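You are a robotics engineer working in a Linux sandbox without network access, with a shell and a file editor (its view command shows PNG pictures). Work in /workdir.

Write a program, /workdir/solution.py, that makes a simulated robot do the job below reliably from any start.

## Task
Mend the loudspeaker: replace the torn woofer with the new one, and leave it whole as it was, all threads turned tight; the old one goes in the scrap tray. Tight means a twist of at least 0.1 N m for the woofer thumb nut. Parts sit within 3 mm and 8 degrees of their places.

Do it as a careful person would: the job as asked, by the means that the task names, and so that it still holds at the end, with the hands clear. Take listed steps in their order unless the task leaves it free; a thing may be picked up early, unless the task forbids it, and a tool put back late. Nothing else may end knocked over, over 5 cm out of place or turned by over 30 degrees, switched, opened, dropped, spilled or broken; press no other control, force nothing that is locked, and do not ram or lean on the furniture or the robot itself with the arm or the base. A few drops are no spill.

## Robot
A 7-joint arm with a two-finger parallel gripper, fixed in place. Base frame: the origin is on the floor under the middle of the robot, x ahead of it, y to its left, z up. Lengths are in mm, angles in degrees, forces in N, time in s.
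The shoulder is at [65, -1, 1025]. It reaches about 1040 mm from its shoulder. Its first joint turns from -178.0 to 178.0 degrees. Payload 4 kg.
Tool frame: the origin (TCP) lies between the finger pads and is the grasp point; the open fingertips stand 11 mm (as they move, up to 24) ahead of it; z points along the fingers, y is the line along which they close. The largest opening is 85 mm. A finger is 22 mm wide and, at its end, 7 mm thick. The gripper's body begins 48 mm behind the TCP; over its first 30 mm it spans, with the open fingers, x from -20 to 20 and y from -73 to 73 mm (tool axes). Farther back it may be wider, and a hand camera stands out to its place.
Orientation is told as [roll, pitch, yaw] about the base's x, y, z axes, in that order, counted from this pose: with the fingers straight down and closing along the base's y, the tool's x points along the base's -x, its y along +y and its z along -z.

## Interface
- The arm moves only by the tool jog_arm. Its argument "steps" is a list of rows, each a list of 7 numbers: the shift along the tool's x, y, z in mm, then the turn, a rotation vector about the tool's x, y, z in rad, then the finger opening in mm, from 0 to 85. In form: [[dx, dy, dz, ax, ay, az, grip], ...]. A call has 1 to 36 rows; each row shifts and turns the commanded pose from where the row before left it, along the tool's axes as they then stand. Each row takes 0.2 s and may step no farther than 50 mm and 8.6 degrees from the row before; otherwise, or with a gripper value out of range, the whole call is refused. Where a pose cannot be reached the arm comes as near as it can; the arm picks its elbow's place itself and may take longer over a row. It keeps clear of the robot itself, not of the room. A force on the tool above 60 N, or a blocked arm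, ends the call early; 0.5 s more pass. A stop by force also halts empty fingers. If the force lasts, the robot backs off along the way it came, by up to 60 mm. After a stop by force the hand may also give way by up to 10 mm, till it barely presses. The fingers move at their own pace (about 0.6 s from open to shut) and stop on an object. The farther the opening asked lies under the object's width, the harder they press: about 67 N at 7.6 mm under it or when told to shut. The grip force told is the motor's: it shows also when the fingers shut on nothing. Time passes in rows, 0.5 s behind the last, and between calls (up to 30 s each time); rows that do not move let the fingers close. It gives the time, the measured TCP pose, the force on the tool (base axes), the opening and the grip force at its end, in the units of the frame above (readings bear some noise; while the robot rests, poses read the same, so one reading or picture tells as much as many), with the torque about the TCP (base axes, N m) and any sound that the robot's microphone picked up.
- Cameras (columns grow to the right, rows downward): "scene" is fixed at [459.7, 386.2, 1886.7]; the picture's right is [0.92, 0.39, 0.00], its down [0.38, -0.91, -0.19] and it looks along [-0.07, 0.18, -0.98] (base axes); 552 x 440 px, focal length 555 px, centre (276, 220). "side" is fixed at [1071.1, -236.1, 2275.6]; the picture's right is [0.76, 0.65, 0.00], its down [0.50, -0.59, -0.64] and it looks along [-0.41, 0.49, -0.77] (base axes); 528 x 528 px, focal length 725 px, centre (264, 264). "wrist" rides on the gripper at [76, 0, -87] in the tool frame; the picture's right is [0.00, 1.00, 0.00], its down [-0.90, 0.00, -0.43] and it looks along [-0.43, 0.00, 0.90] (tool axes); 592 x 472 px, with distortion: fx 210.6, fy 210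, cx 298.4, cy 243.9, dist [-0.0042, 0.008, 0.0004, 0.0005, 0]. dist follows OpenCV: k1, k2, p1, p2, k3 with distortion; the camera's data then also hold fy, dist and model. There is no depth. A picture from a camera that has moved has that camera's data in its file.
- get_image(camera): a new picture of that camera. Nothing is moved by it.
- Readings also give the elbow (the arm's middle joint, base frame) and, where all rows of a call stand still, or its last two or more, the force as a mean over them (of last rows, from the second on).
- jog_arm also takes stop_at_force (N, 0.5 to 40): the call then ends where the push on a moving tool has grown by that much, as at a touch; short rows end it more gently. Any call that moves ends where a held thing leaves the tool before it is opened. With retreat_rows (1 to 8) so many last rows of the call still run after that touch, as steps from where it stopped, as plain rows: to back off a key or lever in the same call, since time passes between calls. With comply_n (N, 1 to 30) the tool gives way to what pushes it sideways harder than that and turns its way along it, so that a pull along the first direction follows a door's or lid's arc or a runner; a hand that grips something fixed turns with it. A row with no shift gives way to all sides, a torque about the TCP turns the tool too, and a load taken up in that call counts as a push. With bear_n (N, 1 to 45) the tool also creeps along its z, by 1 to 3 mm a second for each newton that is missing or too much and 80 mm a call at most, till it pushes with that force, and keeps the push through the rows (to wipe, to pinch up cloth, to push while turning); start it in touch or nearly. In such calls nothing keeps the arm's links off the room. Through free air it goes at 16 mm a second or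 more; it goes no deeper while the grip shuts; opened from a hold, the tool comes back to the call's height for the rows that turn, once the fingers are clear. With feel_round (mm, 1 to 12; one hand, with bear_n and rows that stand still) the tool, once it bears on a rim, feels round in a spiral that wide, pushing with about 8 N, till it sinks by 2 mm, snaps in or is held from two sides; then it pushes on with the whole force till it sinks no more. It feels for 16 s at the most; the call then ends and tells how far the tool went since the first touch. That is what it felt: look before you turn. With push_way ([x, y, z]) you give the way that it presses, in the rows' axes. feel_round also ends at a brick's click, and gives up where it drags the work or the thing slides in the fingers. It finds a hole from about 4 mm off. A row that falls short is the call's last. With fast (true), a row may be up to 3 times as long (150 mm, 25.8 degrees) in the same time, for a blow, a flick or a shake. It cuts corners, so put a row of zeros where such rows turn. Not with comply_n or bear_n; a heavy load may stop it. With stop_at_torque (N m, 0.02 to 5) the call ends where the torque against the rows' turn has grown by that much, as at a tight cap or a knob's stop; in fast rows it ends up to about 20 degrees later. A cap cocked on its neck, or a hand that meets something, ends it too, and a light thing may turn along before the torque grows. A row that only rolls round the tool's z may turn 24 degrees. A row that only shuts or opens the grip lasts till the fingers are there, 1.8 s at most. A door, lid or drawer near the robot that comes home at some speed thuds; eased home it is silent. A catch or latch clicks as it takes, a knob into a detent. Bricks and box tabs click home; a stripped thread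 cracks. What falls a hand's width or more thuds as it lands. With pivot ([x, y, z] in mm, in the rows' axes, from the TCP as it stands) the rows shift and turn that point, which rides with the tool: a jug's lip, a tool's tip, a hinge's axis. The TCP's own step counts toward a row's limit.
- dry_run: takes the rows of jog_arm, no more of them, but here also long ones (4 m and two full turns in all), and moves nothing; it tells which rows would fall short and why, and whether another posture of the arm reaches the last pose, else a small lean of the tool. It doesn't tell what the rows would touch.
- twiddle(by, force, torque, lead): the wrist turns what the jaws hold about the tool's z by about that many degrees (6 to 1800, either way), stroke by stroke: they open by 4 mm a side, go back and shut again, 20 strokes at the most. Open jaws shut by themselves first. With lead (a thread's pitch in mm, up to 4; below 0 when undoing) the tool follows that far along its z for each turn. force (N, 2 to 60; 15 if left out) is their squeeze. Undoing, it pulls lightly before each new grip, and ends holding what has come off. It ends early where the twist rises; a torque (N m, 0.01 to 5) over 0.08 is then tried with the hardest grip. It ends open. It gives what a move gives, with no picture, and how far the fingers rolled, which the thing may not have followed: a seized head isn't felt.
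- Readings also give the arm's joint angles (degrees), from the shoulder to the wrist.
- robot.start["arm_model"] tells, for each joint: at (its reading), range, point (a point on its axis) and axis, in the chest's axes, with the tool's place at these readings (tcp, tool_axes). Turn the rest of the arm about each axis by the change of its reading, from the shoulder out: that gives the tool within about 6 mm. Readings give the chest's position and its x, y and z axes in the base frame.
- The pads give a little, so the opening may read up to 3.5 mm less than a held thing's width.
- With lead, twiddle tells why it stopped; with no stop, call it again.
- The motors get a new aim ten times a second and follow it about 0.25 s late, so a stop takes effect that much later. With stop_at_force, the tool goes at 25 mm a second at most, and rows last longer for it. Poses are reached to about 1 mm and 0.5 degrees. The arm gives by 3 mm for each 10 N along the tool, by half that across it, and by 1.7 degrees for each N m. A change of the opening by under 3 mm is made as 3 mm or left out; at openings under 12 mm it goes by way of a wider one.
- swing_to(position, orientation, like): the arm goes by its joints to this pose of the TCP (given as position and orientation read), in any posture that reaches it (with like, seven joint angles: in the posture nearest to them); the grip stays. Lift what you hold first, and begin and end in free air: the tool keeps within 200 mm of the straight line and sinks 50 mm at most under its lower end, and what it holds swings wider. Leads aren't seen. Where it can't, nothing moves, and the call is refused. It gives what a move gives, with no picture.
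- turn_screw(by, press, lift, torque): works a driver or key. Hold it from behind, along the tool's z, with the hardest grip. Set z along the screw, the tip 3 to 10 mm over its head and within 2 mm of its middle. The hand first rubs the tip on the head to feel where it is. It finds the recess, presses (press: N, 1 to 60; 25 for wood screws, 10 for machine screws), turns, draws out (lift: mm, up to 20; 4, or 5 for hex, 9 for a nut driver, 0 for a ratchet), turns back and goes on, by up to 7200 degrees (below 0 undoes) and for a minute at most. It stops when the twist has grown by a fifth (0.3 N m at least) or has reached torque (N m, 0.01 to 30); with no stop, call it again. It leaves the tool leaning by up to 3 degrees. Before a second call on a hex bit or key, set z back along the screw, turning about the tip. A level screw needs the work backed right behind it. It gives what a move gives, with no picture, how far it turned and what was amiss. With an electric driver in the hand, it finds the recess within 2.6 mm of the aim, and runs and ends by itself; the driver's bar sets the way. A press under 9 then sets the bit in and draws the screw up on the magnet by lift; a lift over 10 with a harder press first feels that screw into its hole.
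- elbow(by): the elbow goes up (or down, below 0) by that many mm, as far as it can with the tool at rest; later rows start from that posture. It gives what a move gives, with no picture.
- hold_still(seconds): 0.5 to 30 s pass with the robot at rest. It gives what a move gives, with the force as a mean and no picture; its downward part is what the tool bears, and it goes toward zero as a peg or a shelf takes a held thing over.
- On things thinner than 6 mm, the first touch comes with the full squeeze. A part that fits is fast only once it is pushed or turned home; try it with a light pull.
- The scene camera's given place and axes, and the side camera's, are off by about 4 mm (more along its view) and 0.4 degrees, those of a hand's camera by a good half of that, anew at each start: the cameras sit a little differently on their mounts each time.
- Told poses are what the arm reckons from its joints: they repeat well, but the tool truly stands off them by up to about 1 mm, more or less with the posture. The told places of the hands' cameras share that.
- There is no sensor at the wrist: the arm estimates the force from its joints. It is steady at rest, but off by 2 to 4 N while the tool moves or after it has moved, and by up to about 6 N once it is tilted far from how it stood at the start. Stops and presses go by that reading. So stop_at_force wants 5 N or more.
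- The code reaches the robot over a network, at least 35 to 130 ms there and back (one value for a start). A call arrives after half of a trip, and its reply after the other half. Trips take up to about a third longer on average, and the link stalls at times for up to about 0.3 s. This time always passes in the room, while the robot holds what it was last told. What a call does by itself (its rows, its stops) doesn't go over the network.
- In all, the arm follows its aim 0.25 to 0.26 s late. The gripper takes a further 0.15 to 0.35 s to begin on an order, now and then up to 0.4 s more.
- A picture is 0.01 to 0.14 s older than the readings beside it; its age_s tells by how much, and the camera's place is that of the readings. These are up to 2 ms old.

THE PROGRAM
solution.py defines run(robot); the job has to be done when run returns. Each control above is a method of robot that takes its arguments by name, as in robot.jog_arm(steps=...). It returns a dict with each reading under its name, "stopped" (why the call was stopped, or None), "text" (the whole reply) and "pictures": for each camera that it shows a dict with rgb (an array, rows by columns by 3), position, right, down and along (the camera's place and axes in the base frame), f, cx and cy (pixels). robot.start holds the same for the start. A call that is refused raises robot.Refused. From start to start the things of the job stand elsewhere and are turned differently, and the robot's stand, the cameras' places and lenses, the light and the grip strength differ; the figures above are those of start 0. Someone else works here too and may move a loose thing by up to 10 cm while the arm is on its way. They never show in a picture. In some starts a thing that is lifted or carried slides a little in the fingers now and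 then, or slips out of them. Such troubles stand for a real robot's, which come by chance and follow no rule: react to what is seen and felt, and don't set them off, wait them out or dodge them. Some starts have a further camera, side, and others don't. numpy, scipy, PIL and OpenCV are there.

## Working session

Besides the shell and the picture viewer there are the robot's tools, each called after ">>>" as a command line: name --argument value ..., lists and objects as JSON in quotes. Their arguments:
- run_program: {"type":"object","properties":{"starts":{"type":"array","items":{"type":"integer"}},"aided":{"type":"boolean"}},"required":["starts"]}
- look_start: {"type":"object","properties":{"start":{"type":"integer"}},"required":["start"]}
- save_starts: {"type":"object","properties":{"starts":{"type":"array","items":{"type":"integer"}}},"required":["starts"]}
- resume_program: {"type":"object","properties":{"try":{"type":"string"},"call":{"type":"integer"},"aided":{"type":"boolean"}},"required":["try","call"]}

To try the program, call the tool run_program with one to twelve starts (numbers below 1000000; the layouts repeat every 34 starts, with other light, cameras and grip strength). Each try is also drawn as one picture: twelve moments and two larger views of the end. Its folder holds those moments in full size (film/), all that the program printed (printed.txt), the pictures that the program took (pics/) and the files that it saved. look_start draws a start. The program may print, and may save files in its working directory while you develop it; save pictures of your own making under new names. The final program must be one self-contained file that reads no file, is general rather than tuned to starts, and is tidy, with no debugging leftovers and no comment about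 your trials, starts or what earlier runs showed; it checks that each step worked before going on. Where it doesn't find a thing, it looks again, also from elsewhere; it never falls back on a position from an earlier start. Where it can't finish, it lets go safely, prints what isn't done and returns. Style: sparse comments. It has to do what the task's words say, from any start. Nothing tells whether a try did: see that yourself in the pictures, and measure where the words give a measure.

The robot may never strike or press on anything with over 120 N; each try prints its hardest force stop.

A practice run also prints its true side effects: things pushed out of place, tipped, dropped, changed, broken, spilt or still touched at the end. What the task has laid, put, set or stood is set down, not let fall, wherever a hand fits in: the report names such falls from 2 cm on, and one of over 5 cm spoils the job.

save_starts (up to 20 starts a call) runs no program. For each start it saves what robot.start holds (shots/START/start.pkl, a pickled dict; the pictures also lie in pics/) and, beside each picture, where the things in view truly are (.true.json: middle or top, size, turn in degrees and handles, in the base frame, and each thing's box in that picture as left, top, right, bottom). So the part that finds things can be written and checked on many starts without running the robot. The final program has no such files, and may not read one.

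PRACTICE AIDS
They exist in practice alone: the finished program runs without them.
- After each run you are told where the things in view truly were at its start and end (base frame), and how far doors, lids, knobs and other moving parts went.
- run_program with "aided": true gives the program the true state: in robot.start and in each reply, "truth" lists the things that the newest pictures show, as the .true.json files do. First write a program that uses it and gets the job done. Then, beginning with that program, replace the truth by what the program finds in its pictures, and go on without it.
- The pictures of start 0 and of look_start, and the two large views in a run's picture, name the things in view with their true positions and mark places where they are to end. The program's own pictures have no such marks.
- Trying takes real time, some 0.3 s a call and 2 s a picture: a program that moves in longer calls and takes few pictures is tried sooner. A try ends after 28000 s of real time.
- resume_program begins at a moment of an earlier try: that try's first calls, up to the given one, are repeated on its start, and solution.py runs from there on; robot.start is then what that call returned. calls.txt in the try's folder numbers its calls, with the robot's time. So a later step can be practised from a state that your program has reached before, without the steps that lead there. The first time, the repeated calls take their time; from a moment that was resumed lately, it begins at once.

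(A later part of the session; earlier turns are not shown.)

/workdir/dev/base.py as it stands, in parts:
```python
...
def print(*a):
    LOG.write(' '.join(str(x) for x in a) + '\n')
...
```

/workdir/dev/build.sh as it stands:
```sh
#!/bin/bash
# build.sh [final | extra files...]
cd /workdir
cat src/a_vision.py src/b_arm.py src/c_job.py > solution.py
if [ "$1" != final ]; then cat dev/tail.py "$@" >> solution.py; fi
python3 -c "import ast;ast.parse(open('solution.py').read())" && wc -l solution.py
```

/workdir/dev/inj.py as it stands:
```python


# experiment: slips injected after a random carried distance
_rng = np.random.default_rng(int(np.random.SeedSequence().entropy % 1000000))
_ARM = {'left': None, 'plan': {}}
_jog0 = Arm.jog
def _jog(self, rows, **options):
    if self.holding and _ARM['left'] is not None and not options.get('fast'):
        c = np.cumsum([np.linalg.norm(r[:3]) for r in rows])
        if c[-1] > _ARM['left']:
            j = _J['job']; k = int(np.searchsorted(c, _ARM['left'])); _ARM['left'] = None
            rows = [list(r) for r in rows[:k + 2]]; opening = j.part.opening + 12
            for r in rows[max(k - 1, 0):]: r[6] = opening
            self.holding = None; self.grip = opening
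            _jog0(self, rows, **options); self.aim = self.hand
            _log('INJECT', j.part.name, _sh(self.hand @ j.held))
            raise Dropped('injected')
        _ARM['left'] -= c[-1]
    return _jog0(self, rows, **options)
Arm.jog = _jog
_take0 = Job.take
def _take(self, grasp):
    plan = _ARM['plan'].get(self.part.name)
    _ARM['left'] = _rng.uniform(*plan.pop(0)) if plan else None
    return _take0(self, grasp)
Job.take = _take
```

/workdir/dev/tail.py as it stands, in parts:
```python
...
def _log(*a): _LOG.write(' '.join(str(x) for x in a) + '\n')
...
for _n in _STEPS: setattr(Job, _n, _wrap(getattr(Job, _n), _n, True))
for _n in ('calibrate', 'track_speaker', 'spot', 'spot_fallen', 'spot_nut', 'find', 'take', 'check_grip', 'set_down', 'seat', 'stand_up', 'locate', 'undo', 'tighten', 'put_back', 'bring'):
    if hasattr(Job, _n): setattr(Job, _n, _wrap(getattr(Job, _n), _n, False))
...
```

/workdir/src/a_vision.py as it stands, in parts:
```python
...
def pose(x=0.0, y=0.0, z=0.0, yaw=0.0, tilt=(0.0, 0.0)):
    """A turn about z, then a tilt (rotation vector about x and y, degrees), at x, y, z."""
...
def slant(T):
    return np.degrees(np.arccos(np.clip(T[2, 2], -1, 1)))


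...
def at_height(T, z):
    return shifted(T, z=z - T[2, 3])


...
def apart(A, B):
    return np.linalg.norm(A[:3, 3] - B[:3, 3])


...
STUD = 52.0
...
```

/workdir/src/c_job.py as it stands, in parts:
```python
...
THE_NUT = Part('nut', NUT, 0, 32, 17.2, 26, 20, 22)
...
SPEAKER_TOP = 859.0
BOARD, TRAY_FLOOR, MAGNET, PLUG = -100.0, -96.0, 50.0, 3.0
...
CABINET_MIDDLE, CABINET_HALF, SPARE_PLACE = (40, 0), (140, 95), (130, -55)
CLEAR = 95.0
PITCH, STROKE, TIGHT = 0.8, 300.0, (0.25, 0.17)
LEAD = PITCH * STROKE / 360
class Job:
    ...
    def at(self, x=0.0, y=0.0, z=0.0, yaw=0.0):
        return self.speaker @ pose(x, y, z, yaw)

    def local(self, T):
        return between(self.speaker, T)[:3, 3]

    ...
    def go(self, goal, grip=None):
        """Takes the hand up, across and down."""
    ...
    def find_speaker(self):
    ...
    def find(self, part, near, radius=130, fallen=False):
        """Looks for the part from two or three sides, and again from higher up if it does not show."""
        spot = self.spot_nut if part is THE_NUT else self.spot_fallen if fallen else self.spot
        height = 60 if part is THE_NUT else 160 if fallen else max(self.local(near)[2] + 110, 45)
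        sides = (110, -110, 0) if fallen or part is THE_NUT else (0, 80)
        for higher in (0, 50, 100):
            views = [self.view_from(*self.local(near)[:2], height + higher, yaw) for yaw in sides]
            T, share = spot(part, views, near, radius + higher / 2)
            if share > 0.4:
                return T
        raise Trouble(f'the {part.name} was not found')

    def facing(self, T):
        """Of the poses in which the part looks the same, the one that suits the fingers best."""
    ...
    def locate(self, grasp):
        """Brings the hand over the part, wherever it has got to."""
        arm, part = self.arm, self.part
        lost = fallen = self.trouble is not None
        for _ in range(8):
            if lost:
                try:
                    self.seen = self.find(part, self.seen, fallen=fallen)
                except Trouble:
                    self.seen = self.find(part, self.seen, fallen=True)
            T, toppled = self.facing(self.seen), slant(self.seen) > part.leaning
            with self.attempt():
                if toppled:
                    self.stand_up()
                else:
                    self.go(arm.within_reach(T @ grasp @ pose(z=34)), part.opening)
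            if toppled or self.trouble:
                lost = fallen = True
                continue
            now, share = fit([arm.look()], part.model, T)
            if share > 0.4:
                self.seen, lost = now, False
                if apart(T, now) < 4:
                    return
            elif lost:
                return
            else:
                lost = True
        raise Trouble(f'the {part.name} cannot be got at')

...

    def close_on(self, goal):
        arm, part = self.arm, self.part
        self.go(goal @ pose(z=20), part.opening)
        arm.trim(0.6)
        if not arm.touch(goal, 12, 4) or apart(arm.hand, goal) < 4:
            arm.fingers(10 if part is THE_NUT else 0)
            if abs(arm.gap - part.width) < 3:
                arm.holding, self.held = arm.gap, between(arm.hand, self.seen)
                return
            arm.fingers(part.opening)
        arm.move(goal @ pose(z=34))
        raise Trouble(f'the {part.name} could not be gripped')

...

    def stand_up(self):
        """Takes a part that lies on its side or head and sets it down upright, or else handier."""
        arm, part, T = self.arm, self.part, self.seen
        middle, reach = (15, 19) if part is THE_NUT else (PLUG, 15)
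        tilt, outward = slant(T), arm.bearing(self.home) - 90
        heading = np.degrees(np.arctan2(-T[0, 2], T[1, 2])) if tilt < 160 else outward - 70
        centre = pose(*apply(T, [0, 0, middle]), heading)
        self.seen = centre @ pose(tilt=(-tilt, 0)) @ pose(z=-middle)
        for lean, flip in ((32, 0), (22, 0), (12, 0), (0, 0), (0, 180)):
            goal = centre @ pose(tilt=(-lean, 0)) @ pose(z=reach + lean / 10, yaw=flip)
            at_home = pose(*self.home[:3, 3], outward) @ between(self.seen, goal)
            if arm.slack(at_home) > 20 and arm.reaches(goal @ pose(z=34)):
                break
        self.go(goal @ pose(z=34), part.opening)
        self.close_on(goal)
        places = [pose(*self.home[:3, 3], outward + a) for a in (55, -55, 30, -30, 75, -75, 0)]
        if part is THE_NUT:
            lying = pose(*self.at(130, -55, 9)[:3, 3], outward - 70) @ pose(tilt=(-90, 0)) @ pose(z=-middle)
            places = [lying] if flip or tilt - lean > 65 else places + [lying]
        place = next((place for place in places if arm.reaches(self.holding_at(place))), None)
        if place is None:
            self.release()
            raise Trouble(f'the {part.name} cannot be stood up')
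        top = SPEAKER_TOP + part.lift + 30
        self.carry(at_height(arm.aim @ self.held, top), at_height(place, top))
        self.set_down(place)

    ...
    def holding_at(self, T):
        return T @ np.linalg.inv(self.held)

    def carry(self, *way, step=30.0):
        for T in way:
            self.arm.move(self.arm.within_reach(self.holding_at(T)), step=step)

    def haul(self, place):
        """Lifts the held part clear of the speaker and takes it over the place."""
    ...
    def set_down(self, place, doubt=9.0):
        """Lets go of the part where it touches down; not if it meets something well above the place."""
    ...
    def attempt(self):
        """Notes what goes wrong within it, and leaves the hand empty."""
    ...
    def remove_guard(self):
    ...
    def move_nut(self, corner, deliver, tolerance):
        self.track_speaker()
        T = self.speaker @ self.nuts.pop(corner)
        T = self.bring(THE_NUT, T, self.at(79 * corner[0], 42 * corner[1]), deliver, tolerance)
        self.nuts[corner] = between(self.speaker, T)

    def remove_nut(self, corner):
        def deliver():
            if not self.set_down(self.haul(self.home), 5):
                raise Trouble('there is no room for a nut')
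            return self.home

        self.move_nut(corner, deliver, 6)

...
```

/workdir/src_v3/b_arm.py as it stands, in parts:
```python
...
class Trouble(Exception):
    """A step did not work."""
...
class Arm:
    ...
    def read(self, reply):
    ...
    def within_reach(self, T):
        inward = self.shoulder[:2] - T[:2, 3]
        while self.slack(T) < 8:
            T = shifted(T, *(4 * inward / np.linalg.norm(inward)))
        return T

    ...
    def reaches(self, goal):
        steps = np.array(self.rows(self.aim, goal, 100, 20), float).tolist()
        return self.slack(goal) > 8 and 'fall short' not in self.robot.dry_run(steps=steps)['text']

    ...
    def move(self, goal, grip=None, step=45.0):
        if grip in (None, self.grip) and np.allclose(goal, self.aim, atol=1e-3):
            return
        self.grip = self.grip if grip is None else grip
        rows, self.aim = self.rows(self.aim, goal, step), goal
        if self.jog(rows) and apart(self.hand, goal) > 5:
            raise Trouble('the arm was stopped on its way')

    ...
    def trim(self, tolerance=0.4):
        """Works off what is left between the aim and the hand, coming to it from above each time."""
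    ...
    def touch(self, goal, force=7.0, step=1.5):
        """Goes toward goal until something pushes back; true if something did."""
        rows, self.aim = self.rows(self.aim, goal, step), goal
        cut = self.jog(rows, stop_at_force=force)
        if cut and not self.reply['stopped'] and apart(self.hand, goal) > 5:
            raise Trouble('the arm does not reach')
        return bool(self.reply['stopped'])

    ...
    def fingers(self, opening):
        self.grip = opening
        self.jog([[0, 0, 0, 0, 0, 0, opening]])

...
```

```bash
cd /workdir && cat src/a_vision.py
```

```text
"""Replace the torn woofer of a loudspeaker.

Poses are 4x4 matrices in the base frame. The speaker's frame lies on its top, in the middle of the
woofer, with x toward the tweeter; a fitted guard and a fitted woofer have that same frame. The
hand's frame lies at the TCP: the fingers close along x, the camera is toward y, and z points back.
"""
from collections import namedtuple
from contextlib import contextmanager, suppress
from functools import partial

import cv2
import numpy as np
from scipy.optimize import minimize
from scipy.spatial.transform import Rotation


def pose(x=0.0, y=0.0, z=0.0, yaw=0.0, tilt=(0.0, 0.0)):
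    """A turn about z, then a tilt (rotation vector about x and y, degrees), at x, y, z."""
    T = np.eye(4)
    T[:3, :3] = (Rotation.from_rotvec([*tilt, 0], degrees=True)
                 * Rotation.from_rotvec([0, 0, yaw], degrees=True)).as_matrix()
    T[:3, 3] = x, y, z
    return T


def parts(T):
    """The arguments of pose that give T."""
    axis = np.array([-T[1, 2], T[0, 2]])
    tilt = axis / max(np.linalg.norm(axis), 1e-9) * slant(T)
    level = pose(tilt=-tilt) @ T
    return (*T[:3, 3], np.degrees(np.arctan2(level[1, 0], level[0, 0])), tilt)


def slant(T):
    return np.degrees(np.arccos(np.clip(T[2, 2], -1, 1)))


def wrap(angle, period=360.0):
    return (angle + period / 2) % period - period / 2


def apply(T, points):
    return np.asarray(points, float) @ T[:3, :3].T + T[:3, 3]


def shifted(T, x=0.0, y=0.0, z=0.0):
    return pose(x, y, z) @ T


def at_height(T, z):
    return shifted(T, z=z - T[2, 3])


def between(A, B):
    return np.linalg.inv(A) @ B


def apart(A, B):
    return np.linalg.norm(A[:3, 3] - B[:3, 3])


# ---------------------------------------------------------------- the parts' outlines
# A row is a point of an edge: place, outward normal, height of the wall under it, +1 where the
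# inside is the brighter side and -1 where it is the darker, and the colour channel that shows it.

GREY, YELLOW, RED = range(3)
CORNERS = [(1, 1), (1, -1), (-1, -1), (-1, 1)]
STUD = 52.0


def edge_rows(xy, z, out, wall, sign, channel):
    n = len(xy)
    return np.column_stack([xy, np.full(n, z), np.broadcast_to(out, (n, 2)), np.zeros(n),
                            np.tile([wall, sign, channel], (n, 1))])


def ring(x, y, z, radius, n, wall=0.0, sign=1, channel=GREY):
    """A round edge; a radius below zero makes it a hole's."""
    a = (np.arange(n) + 0.5) * 2 * np.pi / n
    out = np.column_stack([np.cos(a), np.sin(a)])
    return edge_rows([x, y] + radius * out, z, out, wall, sign, channel)


def side(a, b, z, n, wall=0.0, sign=1, channel=GREY):
    """A straight edge with the inside on its left."""
    d = np.subtract(b, a)
    xy = a + d * (np.arange(n)[:, None] + 0.5) / n
    return edge_rows(xy, z, [d[1], -d[0]] / np.linalg.norm(d), wall, sign, channel)


def box(x0, x1, y0, y1, z, nx, ny, **kind):
    c = [(x0, y0), (x1, y0), (x1, y1), (x0, y1)]
    return np.vstack([side(c[i], c[(i + 1) % 4], z, (nx, ny)[i % 2], **kind) for i in range(4)])


TWEETER = ring(130, 0, 3.3, 31.4, 40)
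PANEL = box(-88, 168, -83, 83, 0, 30, 16, sign=-1, channel=RED)
SOCKETS = np.vstack([ring(76 * a, 80 * b, 5.2, r, 16) for a, b in CORNERS for r in (7.4, -4.2)])
SPEAKER = np.vstack([TWEETER, PANEL, SOCKETS])
GUARD = np.vstack([box(x - 4, x + 4, -73, 73, 37.7, 0, 16, wall=7.7) for x in (-76, -38, 0, 38, 76)]
                  + [box(-81, 81, y - 5, y + 5, 37.7, 20, 2, wall=7.7) for y in (-80, 80)])
FLANGE = np.vstack([box(-63, 63, -63, 63, 3, 12, 12), ring(0, 0, 11, 52.3, 40, wall=8, sign=-1),
                    ring(0, 0, 11, -43.7, 40, wall=7, sign=-1)]
                   + [ring(STUD * a, STUD * b, 3, -3.5, 10) for a, b in CORNERS])
CONE = ring(0, 0, 11, -43.7, 40, wall=7, sign=-1, channel=YELLOW)
NUT = np.vstack([ring(0, 0, 20, 8.9, 24), ring(0, 0, 20, -2.5, 12)])
NUT_BODY = [np.vstack([ring(0, 0, z + dz, r, 12)[:, :3] for dz in (0, 10)]) for z, r in ((0, 5.8), (10, 8.5))]
TRAY = box(-85, 85, -85, 85, 20, 16, 16, wall=20, channel=RED)


def moved(model, T):
    return np.column_stack([apply(T, model[:, :3]), model[:, 3:6] @ T[:3, :3].T, model[:, 6:]])


def outline(model, T, eye):
    """Points, outward normals and tangents of a model at T, as its outline shows from eye."""
    P, out = apply(T, model[:, :3]), model[:, 3:6] @ T[:3, :3].T
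    faces_eye = ((eye - P) * out).sum(1) > 0
    return P - np.outer(model[:, 6] * faces_eye, T[:3, 2]), out, np.cross(T[:3, 2], out)


def face_on(axis, sight):
    """1 where a flat part shows its face along these lines of sight, down to 0 where it is seen edge-on."""
    return np.clip(4 * (sight @ axis) / np.linalg.norm(sight, axis=-1) - 0.6, 0, 1)


# ---------------------------------------------------------------- pictures

def camera_pose(picture):
    return np.vstack([np.column_stack([picture[k] for k in ('right', 'down', 'along', 'position')]), [0, 0, 0, 1]])


def finger_tip(gap):
    return np.interp(gap, [26, 40, 60, 85], [24, 22.3, 19, 11])


class View:
    """A picture without lens distortion. Those of the wrist camera know the hand's pose too."""

    def __init__(self, picture, hand=None, lens=None, gap=None):
        self.K = np.array([[picture['f'], 0, picture['cx']],
                           [0, picture.get('fy', picture['f']), picture['cy']], [0, 0, 1]], float)
        rgb = np.sqrt(np.asarray(picture['rgb'], np.float32) / 255)
        self.clear = np.ones(rgb.shape[:2], np.uint8)
        if picture.get('dist') is not None:
            dist = np.array(picture['dist'], float)
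            rgb, self.clear = cv2.undistort(rgb, self.K, dist), cv2.undistort(self.clear, self.K, dist)
        r, g, b = cv2.split(rgb)
        self.image = cv2.merge([(r + g + b) / 3, (r + g) / 2 - b, r - g])
        self.told = camera_pose(picture) if hand is None else hand @ lens
        self.camera, self.hand = self.told, hand
        self.clear = cv2.erode(self.clear, np.ones((7, 7), np.uint8), borderValue=0)
        if hand is not None:
            self.mask_gripper(gap)

    def mask_gripper(self, gap):
        x, tip = gap / 2, -finger_tip(gap)
        hulls = [[(w, y, z) for w in (-45, 45) for y in (-30, 26) for z in (48, 80)]]
        for s in (-1, 1):
            hulls.append([(s * w, y, z) for w in (x - 1, x + 12) for y in (-14, 16) for z in (tip, 60)])
            hulls.append([(s * w, y, z) for y in (-17, 17)
                          for w, z in ((x, tip + 40), (x + 24, tip + 34), (82, 64), (x, 75))])
        for hull in hulls:
            self.hide(apply(self.hand, hull))

    def fill(self, image, points, value):
        cv2.fillConvexPoly(image, cv2.convexHull((16 * self.project(points)).astype(np.int32)), value, shift=4)

    def hide(self, points):
        self.fill(self.clear, points, 0)

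    def brass(self):
        """From 1 where the colour is that of brass to -1 where it is not; glare tells little."""
        grey, yellow, red = cv2.split(self.image)
        hue = cv2.GaussianBlur((yellow - red / 2) / (grey + 0.1), (0, 0), 0.7)
        return np.where(grey > 0.88, 0.2, np.clip((hue - 0.25) / 0.07, -1, 1)).astype(np.float32) * self.clear

    def mounted(self, error):
        """The camera's pose, given the error of its mount (mm and degrees, hand axes)."""
        R = self.hand[:3, :3]
        camera = shifted(self.told, *(R @ error[:3]))
        camera[:3, :3] = Rotation.from_rotvec(R @ error[3:], degrees=True).as_matrix() @ camera[:3, :3]
        return camera

    def project(self, points, camera=None):
        camera = self.camera if camera is None else camera
        q = (points - camera[:3, 3]) @ camera[:3, :3] @ self.K.T
        return q[..., :2] / np.maximum(q[..., 2:], 1.0)

    def sample(self, image, uv):
        uv = uv.astype(np.float32)
        return cv2.remap(image, uv[..., 0], uv[..., 1], cv2.INTER_LINEAR)

    def edge_maps(self, centre, half, cell, spread, channels):
        """Per channel and direction, how clearly an edge runs there on the level plane through centre."""
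        g = np.arange(-half, half + cell, cell)
        uv = self.project(np.dstack([*np.meshgrid(g, g), np.zeros((len(g),) * 2)]) + centre)
        plan, clear = self.sample(self.image, uv), self.sample(self.clear, uv) > 0
        maps = np.zeros((3, 16, len(g), len(g)), np.float32)
        reach = np.ones((2 * int(round(spread / cell)) + 1,) * 2, np.uint8)
        for c in channels:
            smooth = cv2.GaussianBlur(plan[..., c], (0, 0), 0.8)
            gy, gx = np.gradient(smooth)
            size = np.sqrt(gx ** 2 + gy ** 2 + 0.008 ** 2)
            for k in range(16):
                fall = -(gx * np.cos(k * np.pi / 8) + gy * np.sin(k * np.pi / 8)) / size
                best = cv2.dilate((np.clip(fall, 0, 1) ** 4 * clear).astype(np.float32), reach)
                maps[c, k] = np.where(clear, cv2.GaussianBlur(best, (0, 0), 0.6 * spread / cell), 0.25)
        return maps

    def find_edges(self, model, T, reach):
        """Looks across each point of the outline for its edge, up to reach pixels away."""
        P, out, along = outline(model, T, self.camera[:3, 3])
        uv = self.project(P)
        tangent = self.project(P + 0.3 * along) - uv
        tangent /= np.maximum(np.linalg.norm(tangent, axis=1, keepdims=True), 1e-9)
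        normal = tangent[:, ::-1] * [1, -1]
        normal *= np.sign(((self.project(P + 0.3 * out) - uv) * normal).sum(1, keepdims=True))
        s, rows = np.arange(-reach - 1, reach + 1.1, 0.5), np.arange(len(P))
        across = uv[:, None] + normal[:, None] * s[:, None]
        profile = sum(self.sample(self.image, across + k * tangent[:, None]) for k in (-1, 0, 1)) / 3
        profile = profile[rows, :, model[:, 8].astype(int)] * model[:, 7:8]
        fall, s = profile[:, :-2] - profile[:, 2:], s[2:-2]
        before, at, after = fall[:, :-2], fall[:, 1:-1], fall[:, 2:]
        peak = at * ((at >= before) & (at > after))
        i = np.argmax(peak * np.exp(-0.5 * (s / reach) ** 2), 1)
        a, b, c = before[rows, i], at[rows, i], after[rows, i]
        offset = np.clip(s[i] + 0.25 * (a - c) / np.minimum(a - 2 * b + c, -1e-6), -reach, reach)
        visible = self.sample(self.clear, uv[:, None])[:, 0] * face_on(T[:3, 2], self.camera[:3, 3] - P)
        weight = visible * np.clip((peak[rows, i] - 0.01) / 0.03, 0, 1)
        return apply(np.linalg.inv(T), P), uv + normal * offset[:, None], normal, weight, offset, visible


def search(views, model, turns, places, spread, keep=1):
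    """Tries each of the turns at each of the places; gives the poses whose outlines match best."""
    places = np.asarray(places, np.float32)
    model = model[::max(1, len(model) // 90)]
    centre = (places.min(0) + places.max(0)) / 2 + [0, 0, np.median(model[:, 2])]
    half = np.ptp(places[:, :2], axis=0).max() / 2 + 1.3 * np.abs(model[:, :2]).max() + 10
    cell, channel = spread / 2, model[:, 8].astype(int)
    score = np.zeros((len(turns), len(places)), np.float32)
    for view in views:
        maps, eye = view.edge_maps(centre, half, cell, spread, set(channel)), view.camera[:3, 3]
        n = maps.shape[-1]
        origin = ((eye - centre)[:2] + half) / cell + 0.5
        for i, turn in enumerate(turns):
            P, out, along = outline(model, shifted(turn, *places.mean(0)), eye)
            ray = P - eye
            normal = np.cross(along, ray)[:, :2]
            normal *= (np.sign((np.cross(along, ray) * out).sum(1)) * model[:, 7])[:, None]
            layer = channel * 16 + np.round(np.arctan2(normal[:, 1], normal[:, 0]) * 8 / np.pi).astype(int) % 16
            x, y, z = (np.add.outer(places[:, k] - places[:, k].mean(), ray[:, k].astype(np.float32))
                       for k in range(3))
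            scale = np.float32((centre[2] - eye[2]) / cell) / np.minimum(z, -1)
            u, v = (np.clip(q * scale + np.float32(o), 0, n - 1).astype(np.int32) for q, o in zip((x, y), origin))
            match = maps.ravel()[(layer * n + v) * n + u].mean(1)
            score[i] += (match - 0.2) * face_on(turn[:3, 2], eye - places)
    best = []
    for index in np.argsort(-score, axis=None)[:400 * keep]:
        T = shifted(turns[index // len(places)], *places[index % len(places)])
        if all(apart(T, B) > 4 * spread or np.abs(T[:3, :3] - B[:3, :3]).max() > 0.4 for B in best):
            best.append(T)
            if len(best) == keep:
                break
    return best


def grid(centre, half, step, heights=(0,)):
    g = np.arange(-(half // step), half // step + 1) * step
    return np.array([(x, y, z) for x in g for y in g for z in heights if np.hypot(x, y) <= half]) + centre


LEVEL = (50, 50, 1e-3, 1e-3, 1e-3, 20)
FREE = (50, 50, 20, 10, 10, 20)


def fit(views, model, start, leeway=LEVEL, reach=5, mount=None):
    """Pulls the model onto the pictures' edges; leeway is the doubt in each of its six freedoms.

    Gives the pose and the share of the outline that matches. With mount, the error of the wrist
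    camera's mount is solved for as well and written back into it.
    """
    def place(x):
        return start @ pose(*x[:3], x[5], x[3:5])

    def misses(x):
        T = place(x)
        return np.concatenate([
            ((view.project(apply(T, P), None if mount is None else view.mounted(x[6:])) - uv) * normal).sum(1)
            for view, (P, uv, normal, *_) in zip(views, found)])

    x, doubt = np.zeros(6), np.array(leeway, float)
    if mount is not None:
        x, doubt = np.r_[x, mount], np.r_[doubt, 3, 3, 4, 0.3, 0.3, 0.3]
    for width in (*np.geomspace(reach, 2, 6), 2, 2):
        found = [view.find_edges(model, place(x), round(width)) for view in views]
        weight = np.concatenate([f[3] for f in found])
        for _ in range(2):
            r = misses(x)
            J = np.column_stack([misses(x + 1e-3 * d) - r for d in np.eye(len(x))]) / 1e-3
            w = weight / (1 + (r / (0.25 * width)) ** 2)
            x = x - np.linalg.solve(J.T @ (J * w[:, None]) + np.diag(doubt ** -2.0), J.T @ (w * r) + x / doubt ** 2)
        if mount is not None:
            mount[:] = x[6:]
            for view in views:
                view.camera = view.mounted(mount)
    hits = (weight * (np.abs(misses(x)) < 1.0)).sum()
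    return place(x), hits / max(sum(f[5].sum() for f in found), 0.5 * len(views) * len(model))


def fit_loose_nut(views, places):
    """The pose of a nut lying any way up on or a little over one of the places, and how well brass fills it."""
    maps = [view.brass() for view in views]
    middles = np.vstack([places + [0, 0, 10], places + [0, 0, 18]])
    blobs = sum(view.sample(cv2.GaussianBlur(m, (0, 0), 4.5), view.project(middles).reshape(2, -1, 2))
                for view, m in zip(views, maps))
    middle, floor = middles[np.argmax(blobs)], places[np.argmax(blobs) % len(places), 2]

    def place(x):
        return pose(*middle + x[:3], tilt=6 * x[3:]) @ pose(z=-11)

    def cover(x):
        T, brass, area = place(x), 0, 1
        for view, m in zip(views, maps):
            mask = np.zeros(m.shape, np.uint8)
            for body in NUT_BODY:
                view.fill(mask, apply(T, body), 1)
            n = cv2.countNonZero(mask)
            brass, area = brass + n * cv2.mean(m, mask)[0], area + n
        return brass, area

    def cost(x):
        afloat = abs(apply(place(x), np.vstack(NUT_BODY))[:, 2].min() - floor)
        return -cover(x)[0] / (1 + 0.015 * afloat)

    def refine(x, step, calls):
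        simplex = np.vstack([x, x + step * np.eye(5)])
        return minimize(cost, x, method='Nelder-Mead', options={'initial_simplex': simplex, 'maxfev': calls})

    tilts = [(0, 0), (30, 0)] + [(14 * np.cos(a), 14 * np.sin(a)) for a in np.arange(8) * np.pi / 4]
    x = min((refine(np.array([0, 0, 0, *tilt]), 4, 150) for tilt in tilts), key=lambda r: r.fun).x
    x = refine(x, 1.5, 200).x
    return place(x), np.divide(*cover(x))
```

```bash
cd /workdir && python3 - <<'EOF'
p='src/c_job.py'
s=open(p).read()
def rep(a,b):
    global s
    assert s.count(a)==1,(s.count(a),a)
    s=s.replace(a,b)
rep("CLEAR = 95.0\n","CLEAR, MOST_LEAN = 95.0, 66.0\n")
rep("""            if share > 0.4:
                return T
        raise Trouble(f'the {part.name} was not found')""","""            if share > 0.4:
                return T
            if share > 0.2 and part is THE_NUT:
                near = T
        raise Trouble(f'the {part.name} was not found')""")
rep("""        arm, part = self.arm, self.part
        lost = fallen = self.trouble is not None
        for _ in range(8):
""","""        arm, part, failures = self.arm, self.part, 0
        lost = fallen = self.trouble is not None
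        for _ in range(12):
""")
rep("""            with self.attempt():
                if toppled:
                    self.stand_up()
                else:
                    self.go(arm.within_reach(T @ grasp @ pose(z=34)), part.opening)
            if toppled or self.trouble:
                lost = fallen = True
                continue
""","""            astray = part is THE_NUT and self.local(T)[2] < BOARD / 2
            with self.attempt():
                if astray:
                    self.retrieve()
                elif toppled:
                    self.stand_up(failures % 4)
                else:
                    self.go(arm.within_reach(T @ grasp @ pose(z=34)), part.opening)
            failures = failures + 1 if self.trouble else 0
            if astray or toppled or self.trouble:
                lost = fallen = True
                continue
""")
rep("""    def close_on(self, goal):
        arm, part = self.arm, self.part
        self.go(goal @ pose(z=20), part.opening)
        arm.trim(0.6)
        if not arm.touch(goal, 12, 4) or apart(arm.hand, goal) < 4:
            arm.fingers(10 if part is THE_NUT else 0)
            if abs(arm.gap - part.width) < 3:
""","""    def close_on(self, goal, doubt=0.0):
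        arm, part = self.arm, self.part
        self.go(goal @ pose(z=20), part.opening + 3 * doubt)
        arm.trim(0.6)
        if not arm.touch(goal, 12, 4) or apart(arm.hand, goal) < 4:
            arm.fingers(10 if part is THE_NUT else 0)
            if abs(arm.gap - part.width) < 3 + doubt:
""")
rep("""    def stand_up(self):
""","""    def retrieve(self):
        \"\"\"Takes a nut from beside the cabinet, whichever way up it lies, and puts it on the top.\"\"\"
        middle = self.local(self.seen @ pose(z=11))[:2]
        beyond = np.abs(middle - CABINET_MIDDLE) - CABINET_HALF
        away = np.sign(middle - CABINET_MIDDLE) * (beyond == beyond.max())
        middle += away * max(16 - beyond.max(), 0)
        self.seen = self.at(*middle, BOARD, np.degrees(np.arctan2(-away[0], away[1])))
        self.close_on(self.seen @ pose(z=9, tilt=(-15, 0)) @ pose(z=19), 3)
        self.set_down(self.haul(self.at(*SPARE_PLACE)))

    def stand_up(self, failures):
""")
rep("""        for lean, flip in ((32, 0), (22, 0), (12, 0), (0, 0), (0, 180)):
""","""        for lean, flip in ((32, 0), (22, 0), (12, 0), (0, 0), (0, 180))[failures:]:
""")
rep("""            lying = pose(*self.at(130, -55, 9)[:3, 3], outward - 70) @ pose(tilt=(-90, 0)) @ pose(z=-middle)
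            places = [lying] if flip or tilt - lean > 65 else places + [lying]
        place = next((place for place in places if arm.reaches(self.holding_at(place))), None)
""","""            lying = [pose(*self.at(*SPARE_PLACE, 9)[:3, 3], outward + a) @ pose(tilt=(-90, 0)) @ pose(z=-middle)
                     for a in (-140, 140, -100, 100, -60, 60, 0)]
            places = lying if flip else places + lying
        hands = zip(places, map(self.holding_at, places))
        place = next((place for place, hand in hands if slant(hand) < MOST_LEAN and arm.reaches(hand)), None)
""")
rep("""        for T in way:
            self.arm.move(self.arm.within_reach(self.holding_at(T)), step=step)
""","""        for hand in map(self.holding_at, way):
            if slant(hand) > MOST_LEAN:
                raise Trouble('the hand would have to lean too far')
            self.arm.move(self.arm.within_reach(hand), step=step)
""")
open(p,'w').write(s)
EOF
sed -i "s/'stand_up', 'locate'/'stand_up', 'retrieve', 'locate'/" dev/tail.py
cat dev/mock.py | head -80; dev/build.sh && time python3 dev/mock.py | tail -5
```

```text
import pickle,numpy as np,os,json,sys
os.makedirs('/tmp/mock',exist_ok=True); os.chdir('/tmp/mock')
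for f in os.listdir('.'): os.remove(f)
G={}; exec(open('/workdir/solution.py').read(),G); pose,FLIP,Rotation=G['pose'],G['FLIP'],G['Rotation']
S=pickle.load(open('/workdir/shots/0/start.pkl','rb')); TR=json.load(open('/workdir/shots/0/pics/000_scene.true.json'))['things']
class Refused(Exception): pass
class R:
    start=S; Refused=Refused
    def __init__(s): s.H=pose(*S['position'],90); s.gap=85; s.t=0
    def rep(s,text=''):
        s.t+=1; e=Rotation.from_matrix((s.H@pose(yaw=-90))[:3,:3]).as_euler('xyz',degrees=True); az=np.degrees(np.arctan2(s.H[1,3],s.H[0,3]-60))
        return dict(elbow=[0,0,0],position=list(s.H[:3,3]),orientation=list(e),force=[0,0,0],ft_torque=[0,0,0],finger_gap=s.gap,finger_force=0,time_s=s.t,text=text,stopped=None,**{'joint angles':[0]*6+[round(G['wrap'](180-az+e[2]),1)]})
    def jog_arm(s,steps,**k):
        assert 1<=len(steps)<=36; json.dumps(steps); json.dumps(k); f=3 if k.get('fast') else 1
        for r in steps:
            assert np.linalg.norm(r[:3])<=50*f and np.degrees(np.linalg.norm(r[3:6]))<=8.6*f and 0<=r[6]<=85,r
            D=np.eye(4); D[:3,3]=r[:3]; D[:3,:3]=Rotation.from_rotvec(r[3:6]).as_matrix(); s.H=s.H@FLIP@D@FLIP
            w=G['_J']['job'].part.width if G['_J']['job'].part else 0
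            if r[6]>=w: s.gap=r[6]
            elif s.gap>23 or r[6]>0: s.gap=w
        return s.rep('heard: snap' if 'bear_n' in k else '')
    def swing_to(s,position,orientation,like): json.dumps([position,orientation,like]); s.H=pose(*position,orientation[2]+90); return s.rep()
    def hold_still(s,seconds): return s.rep()
    def twiddle(s,**k): json.dumps(k); return s.rep('stopped: the twist at the wrist rose to the torque asked for')
    def dry_run(s,steps): json.dumps(steps); return dict(text='every row is in reach',stopped=None)
    def get_image(s,camera): return dict(pictures={camera:S['pictures'][camera]},text='',stopped=None,truth=TR)
real=dict(fit=G.get('_fit0',G['fit']),search=G['search'])
def fit(views,model,start,*a,**k):
    r=real['fit'](views,model,start,*a,**{**k,**({'mount':k['mount'].copy()} if 'mount' in k else {})}); return r if views[0].hand is None else (start,.9)
def search(views,model,turns,places,*a,**k):
    r=real['search'](views,model,turns,places,*a,**k); return r if views[0].hand is None else [G['shifted'](turns[1 if len(turns)==4 else 0],*np.mean(places,0))]
G['_fit0' if '_fit0' in G else 'fit']=fit; G['search']=search
r0=G['fit_loose_nut']
def fl(v,p):
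    r0(v,p); j=G['_J']['job']; k=len(G.setdefault('_k',[])); G['_k'].append(0); return G['at_height'](pose(*j.seen[:3,3],tilt=[(80,0),(180,0),(0,0)][k%3]),859),.9
G['fit_loose_nut']=fl
G['run'](R())
1118 solution.py
The loudspeaker is mended.
real	0m7.724s
user	0m7.817s
sys	0m0.472s
```

```bash
cd /workdir && cat > dev/x5.py <<'EOF'
def _run0(robot):
    job = Job(robot); job.find_speaker(); job.remove_guard()
    cs = [(-1, int(_rng.choice([-1, 1]))), (1, int(_rng.choice([-1, 1])))]
    _rng.shuffle(cs); res = []
    for c in cs:
        c = tuple(c); job.remove_nut(c)
        for i in range(5):
            board = [i in (2, 4)]
            _ARM['plan'] = {} if board[0] else {'nut': [(24, 58)]}
            def deliver():
                if board[0]:
                    board[0] = False
                    if c[0] < 0 and _rng.random() < .5: p = (-100 - _rng.uniform(10, 22), c[1] * _rng.uniform(20, 70))
                    else: p = (c[0] * _rng.uniform(50, 95), c[1] * (95 + _rng.uniform(9, 16)))
                    pl = job.haul(job.at(*p)); back = job.arm.aim
                    job.carry(at_height(pl, SPEAKER_TOP - 5))
                    job.arm.holding = None; job.arm.fingers(36); job.arm.move(back)
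                    _log('INJECT board', np.round(p))
                    job.seen = job.home
                    raise Trouble('injected')
                job.haul(job.at(STUD * c[0], STUD * c[1]))
                job.set_down(job.haul(job.home), 5); return job.home
            _log('> trial', c, i)
            try: job.move_nut(c, deliver, 6); res.append('ok')
            except Trouble as e:
                res.append('FAILED %s' % e); break
        if job.arm.holding: break
    print(res)
EOF
dev/build.sh dev/inj.py dev/x5.py && python3 dev/mock.py | tail -5; cp -r src src_v4
```

```text
1172 solution.py
['ok', 'ok', 'ok', 'ok', 'ok', 'ok', 'ok', 'ok', 'ok', 'ok']
```

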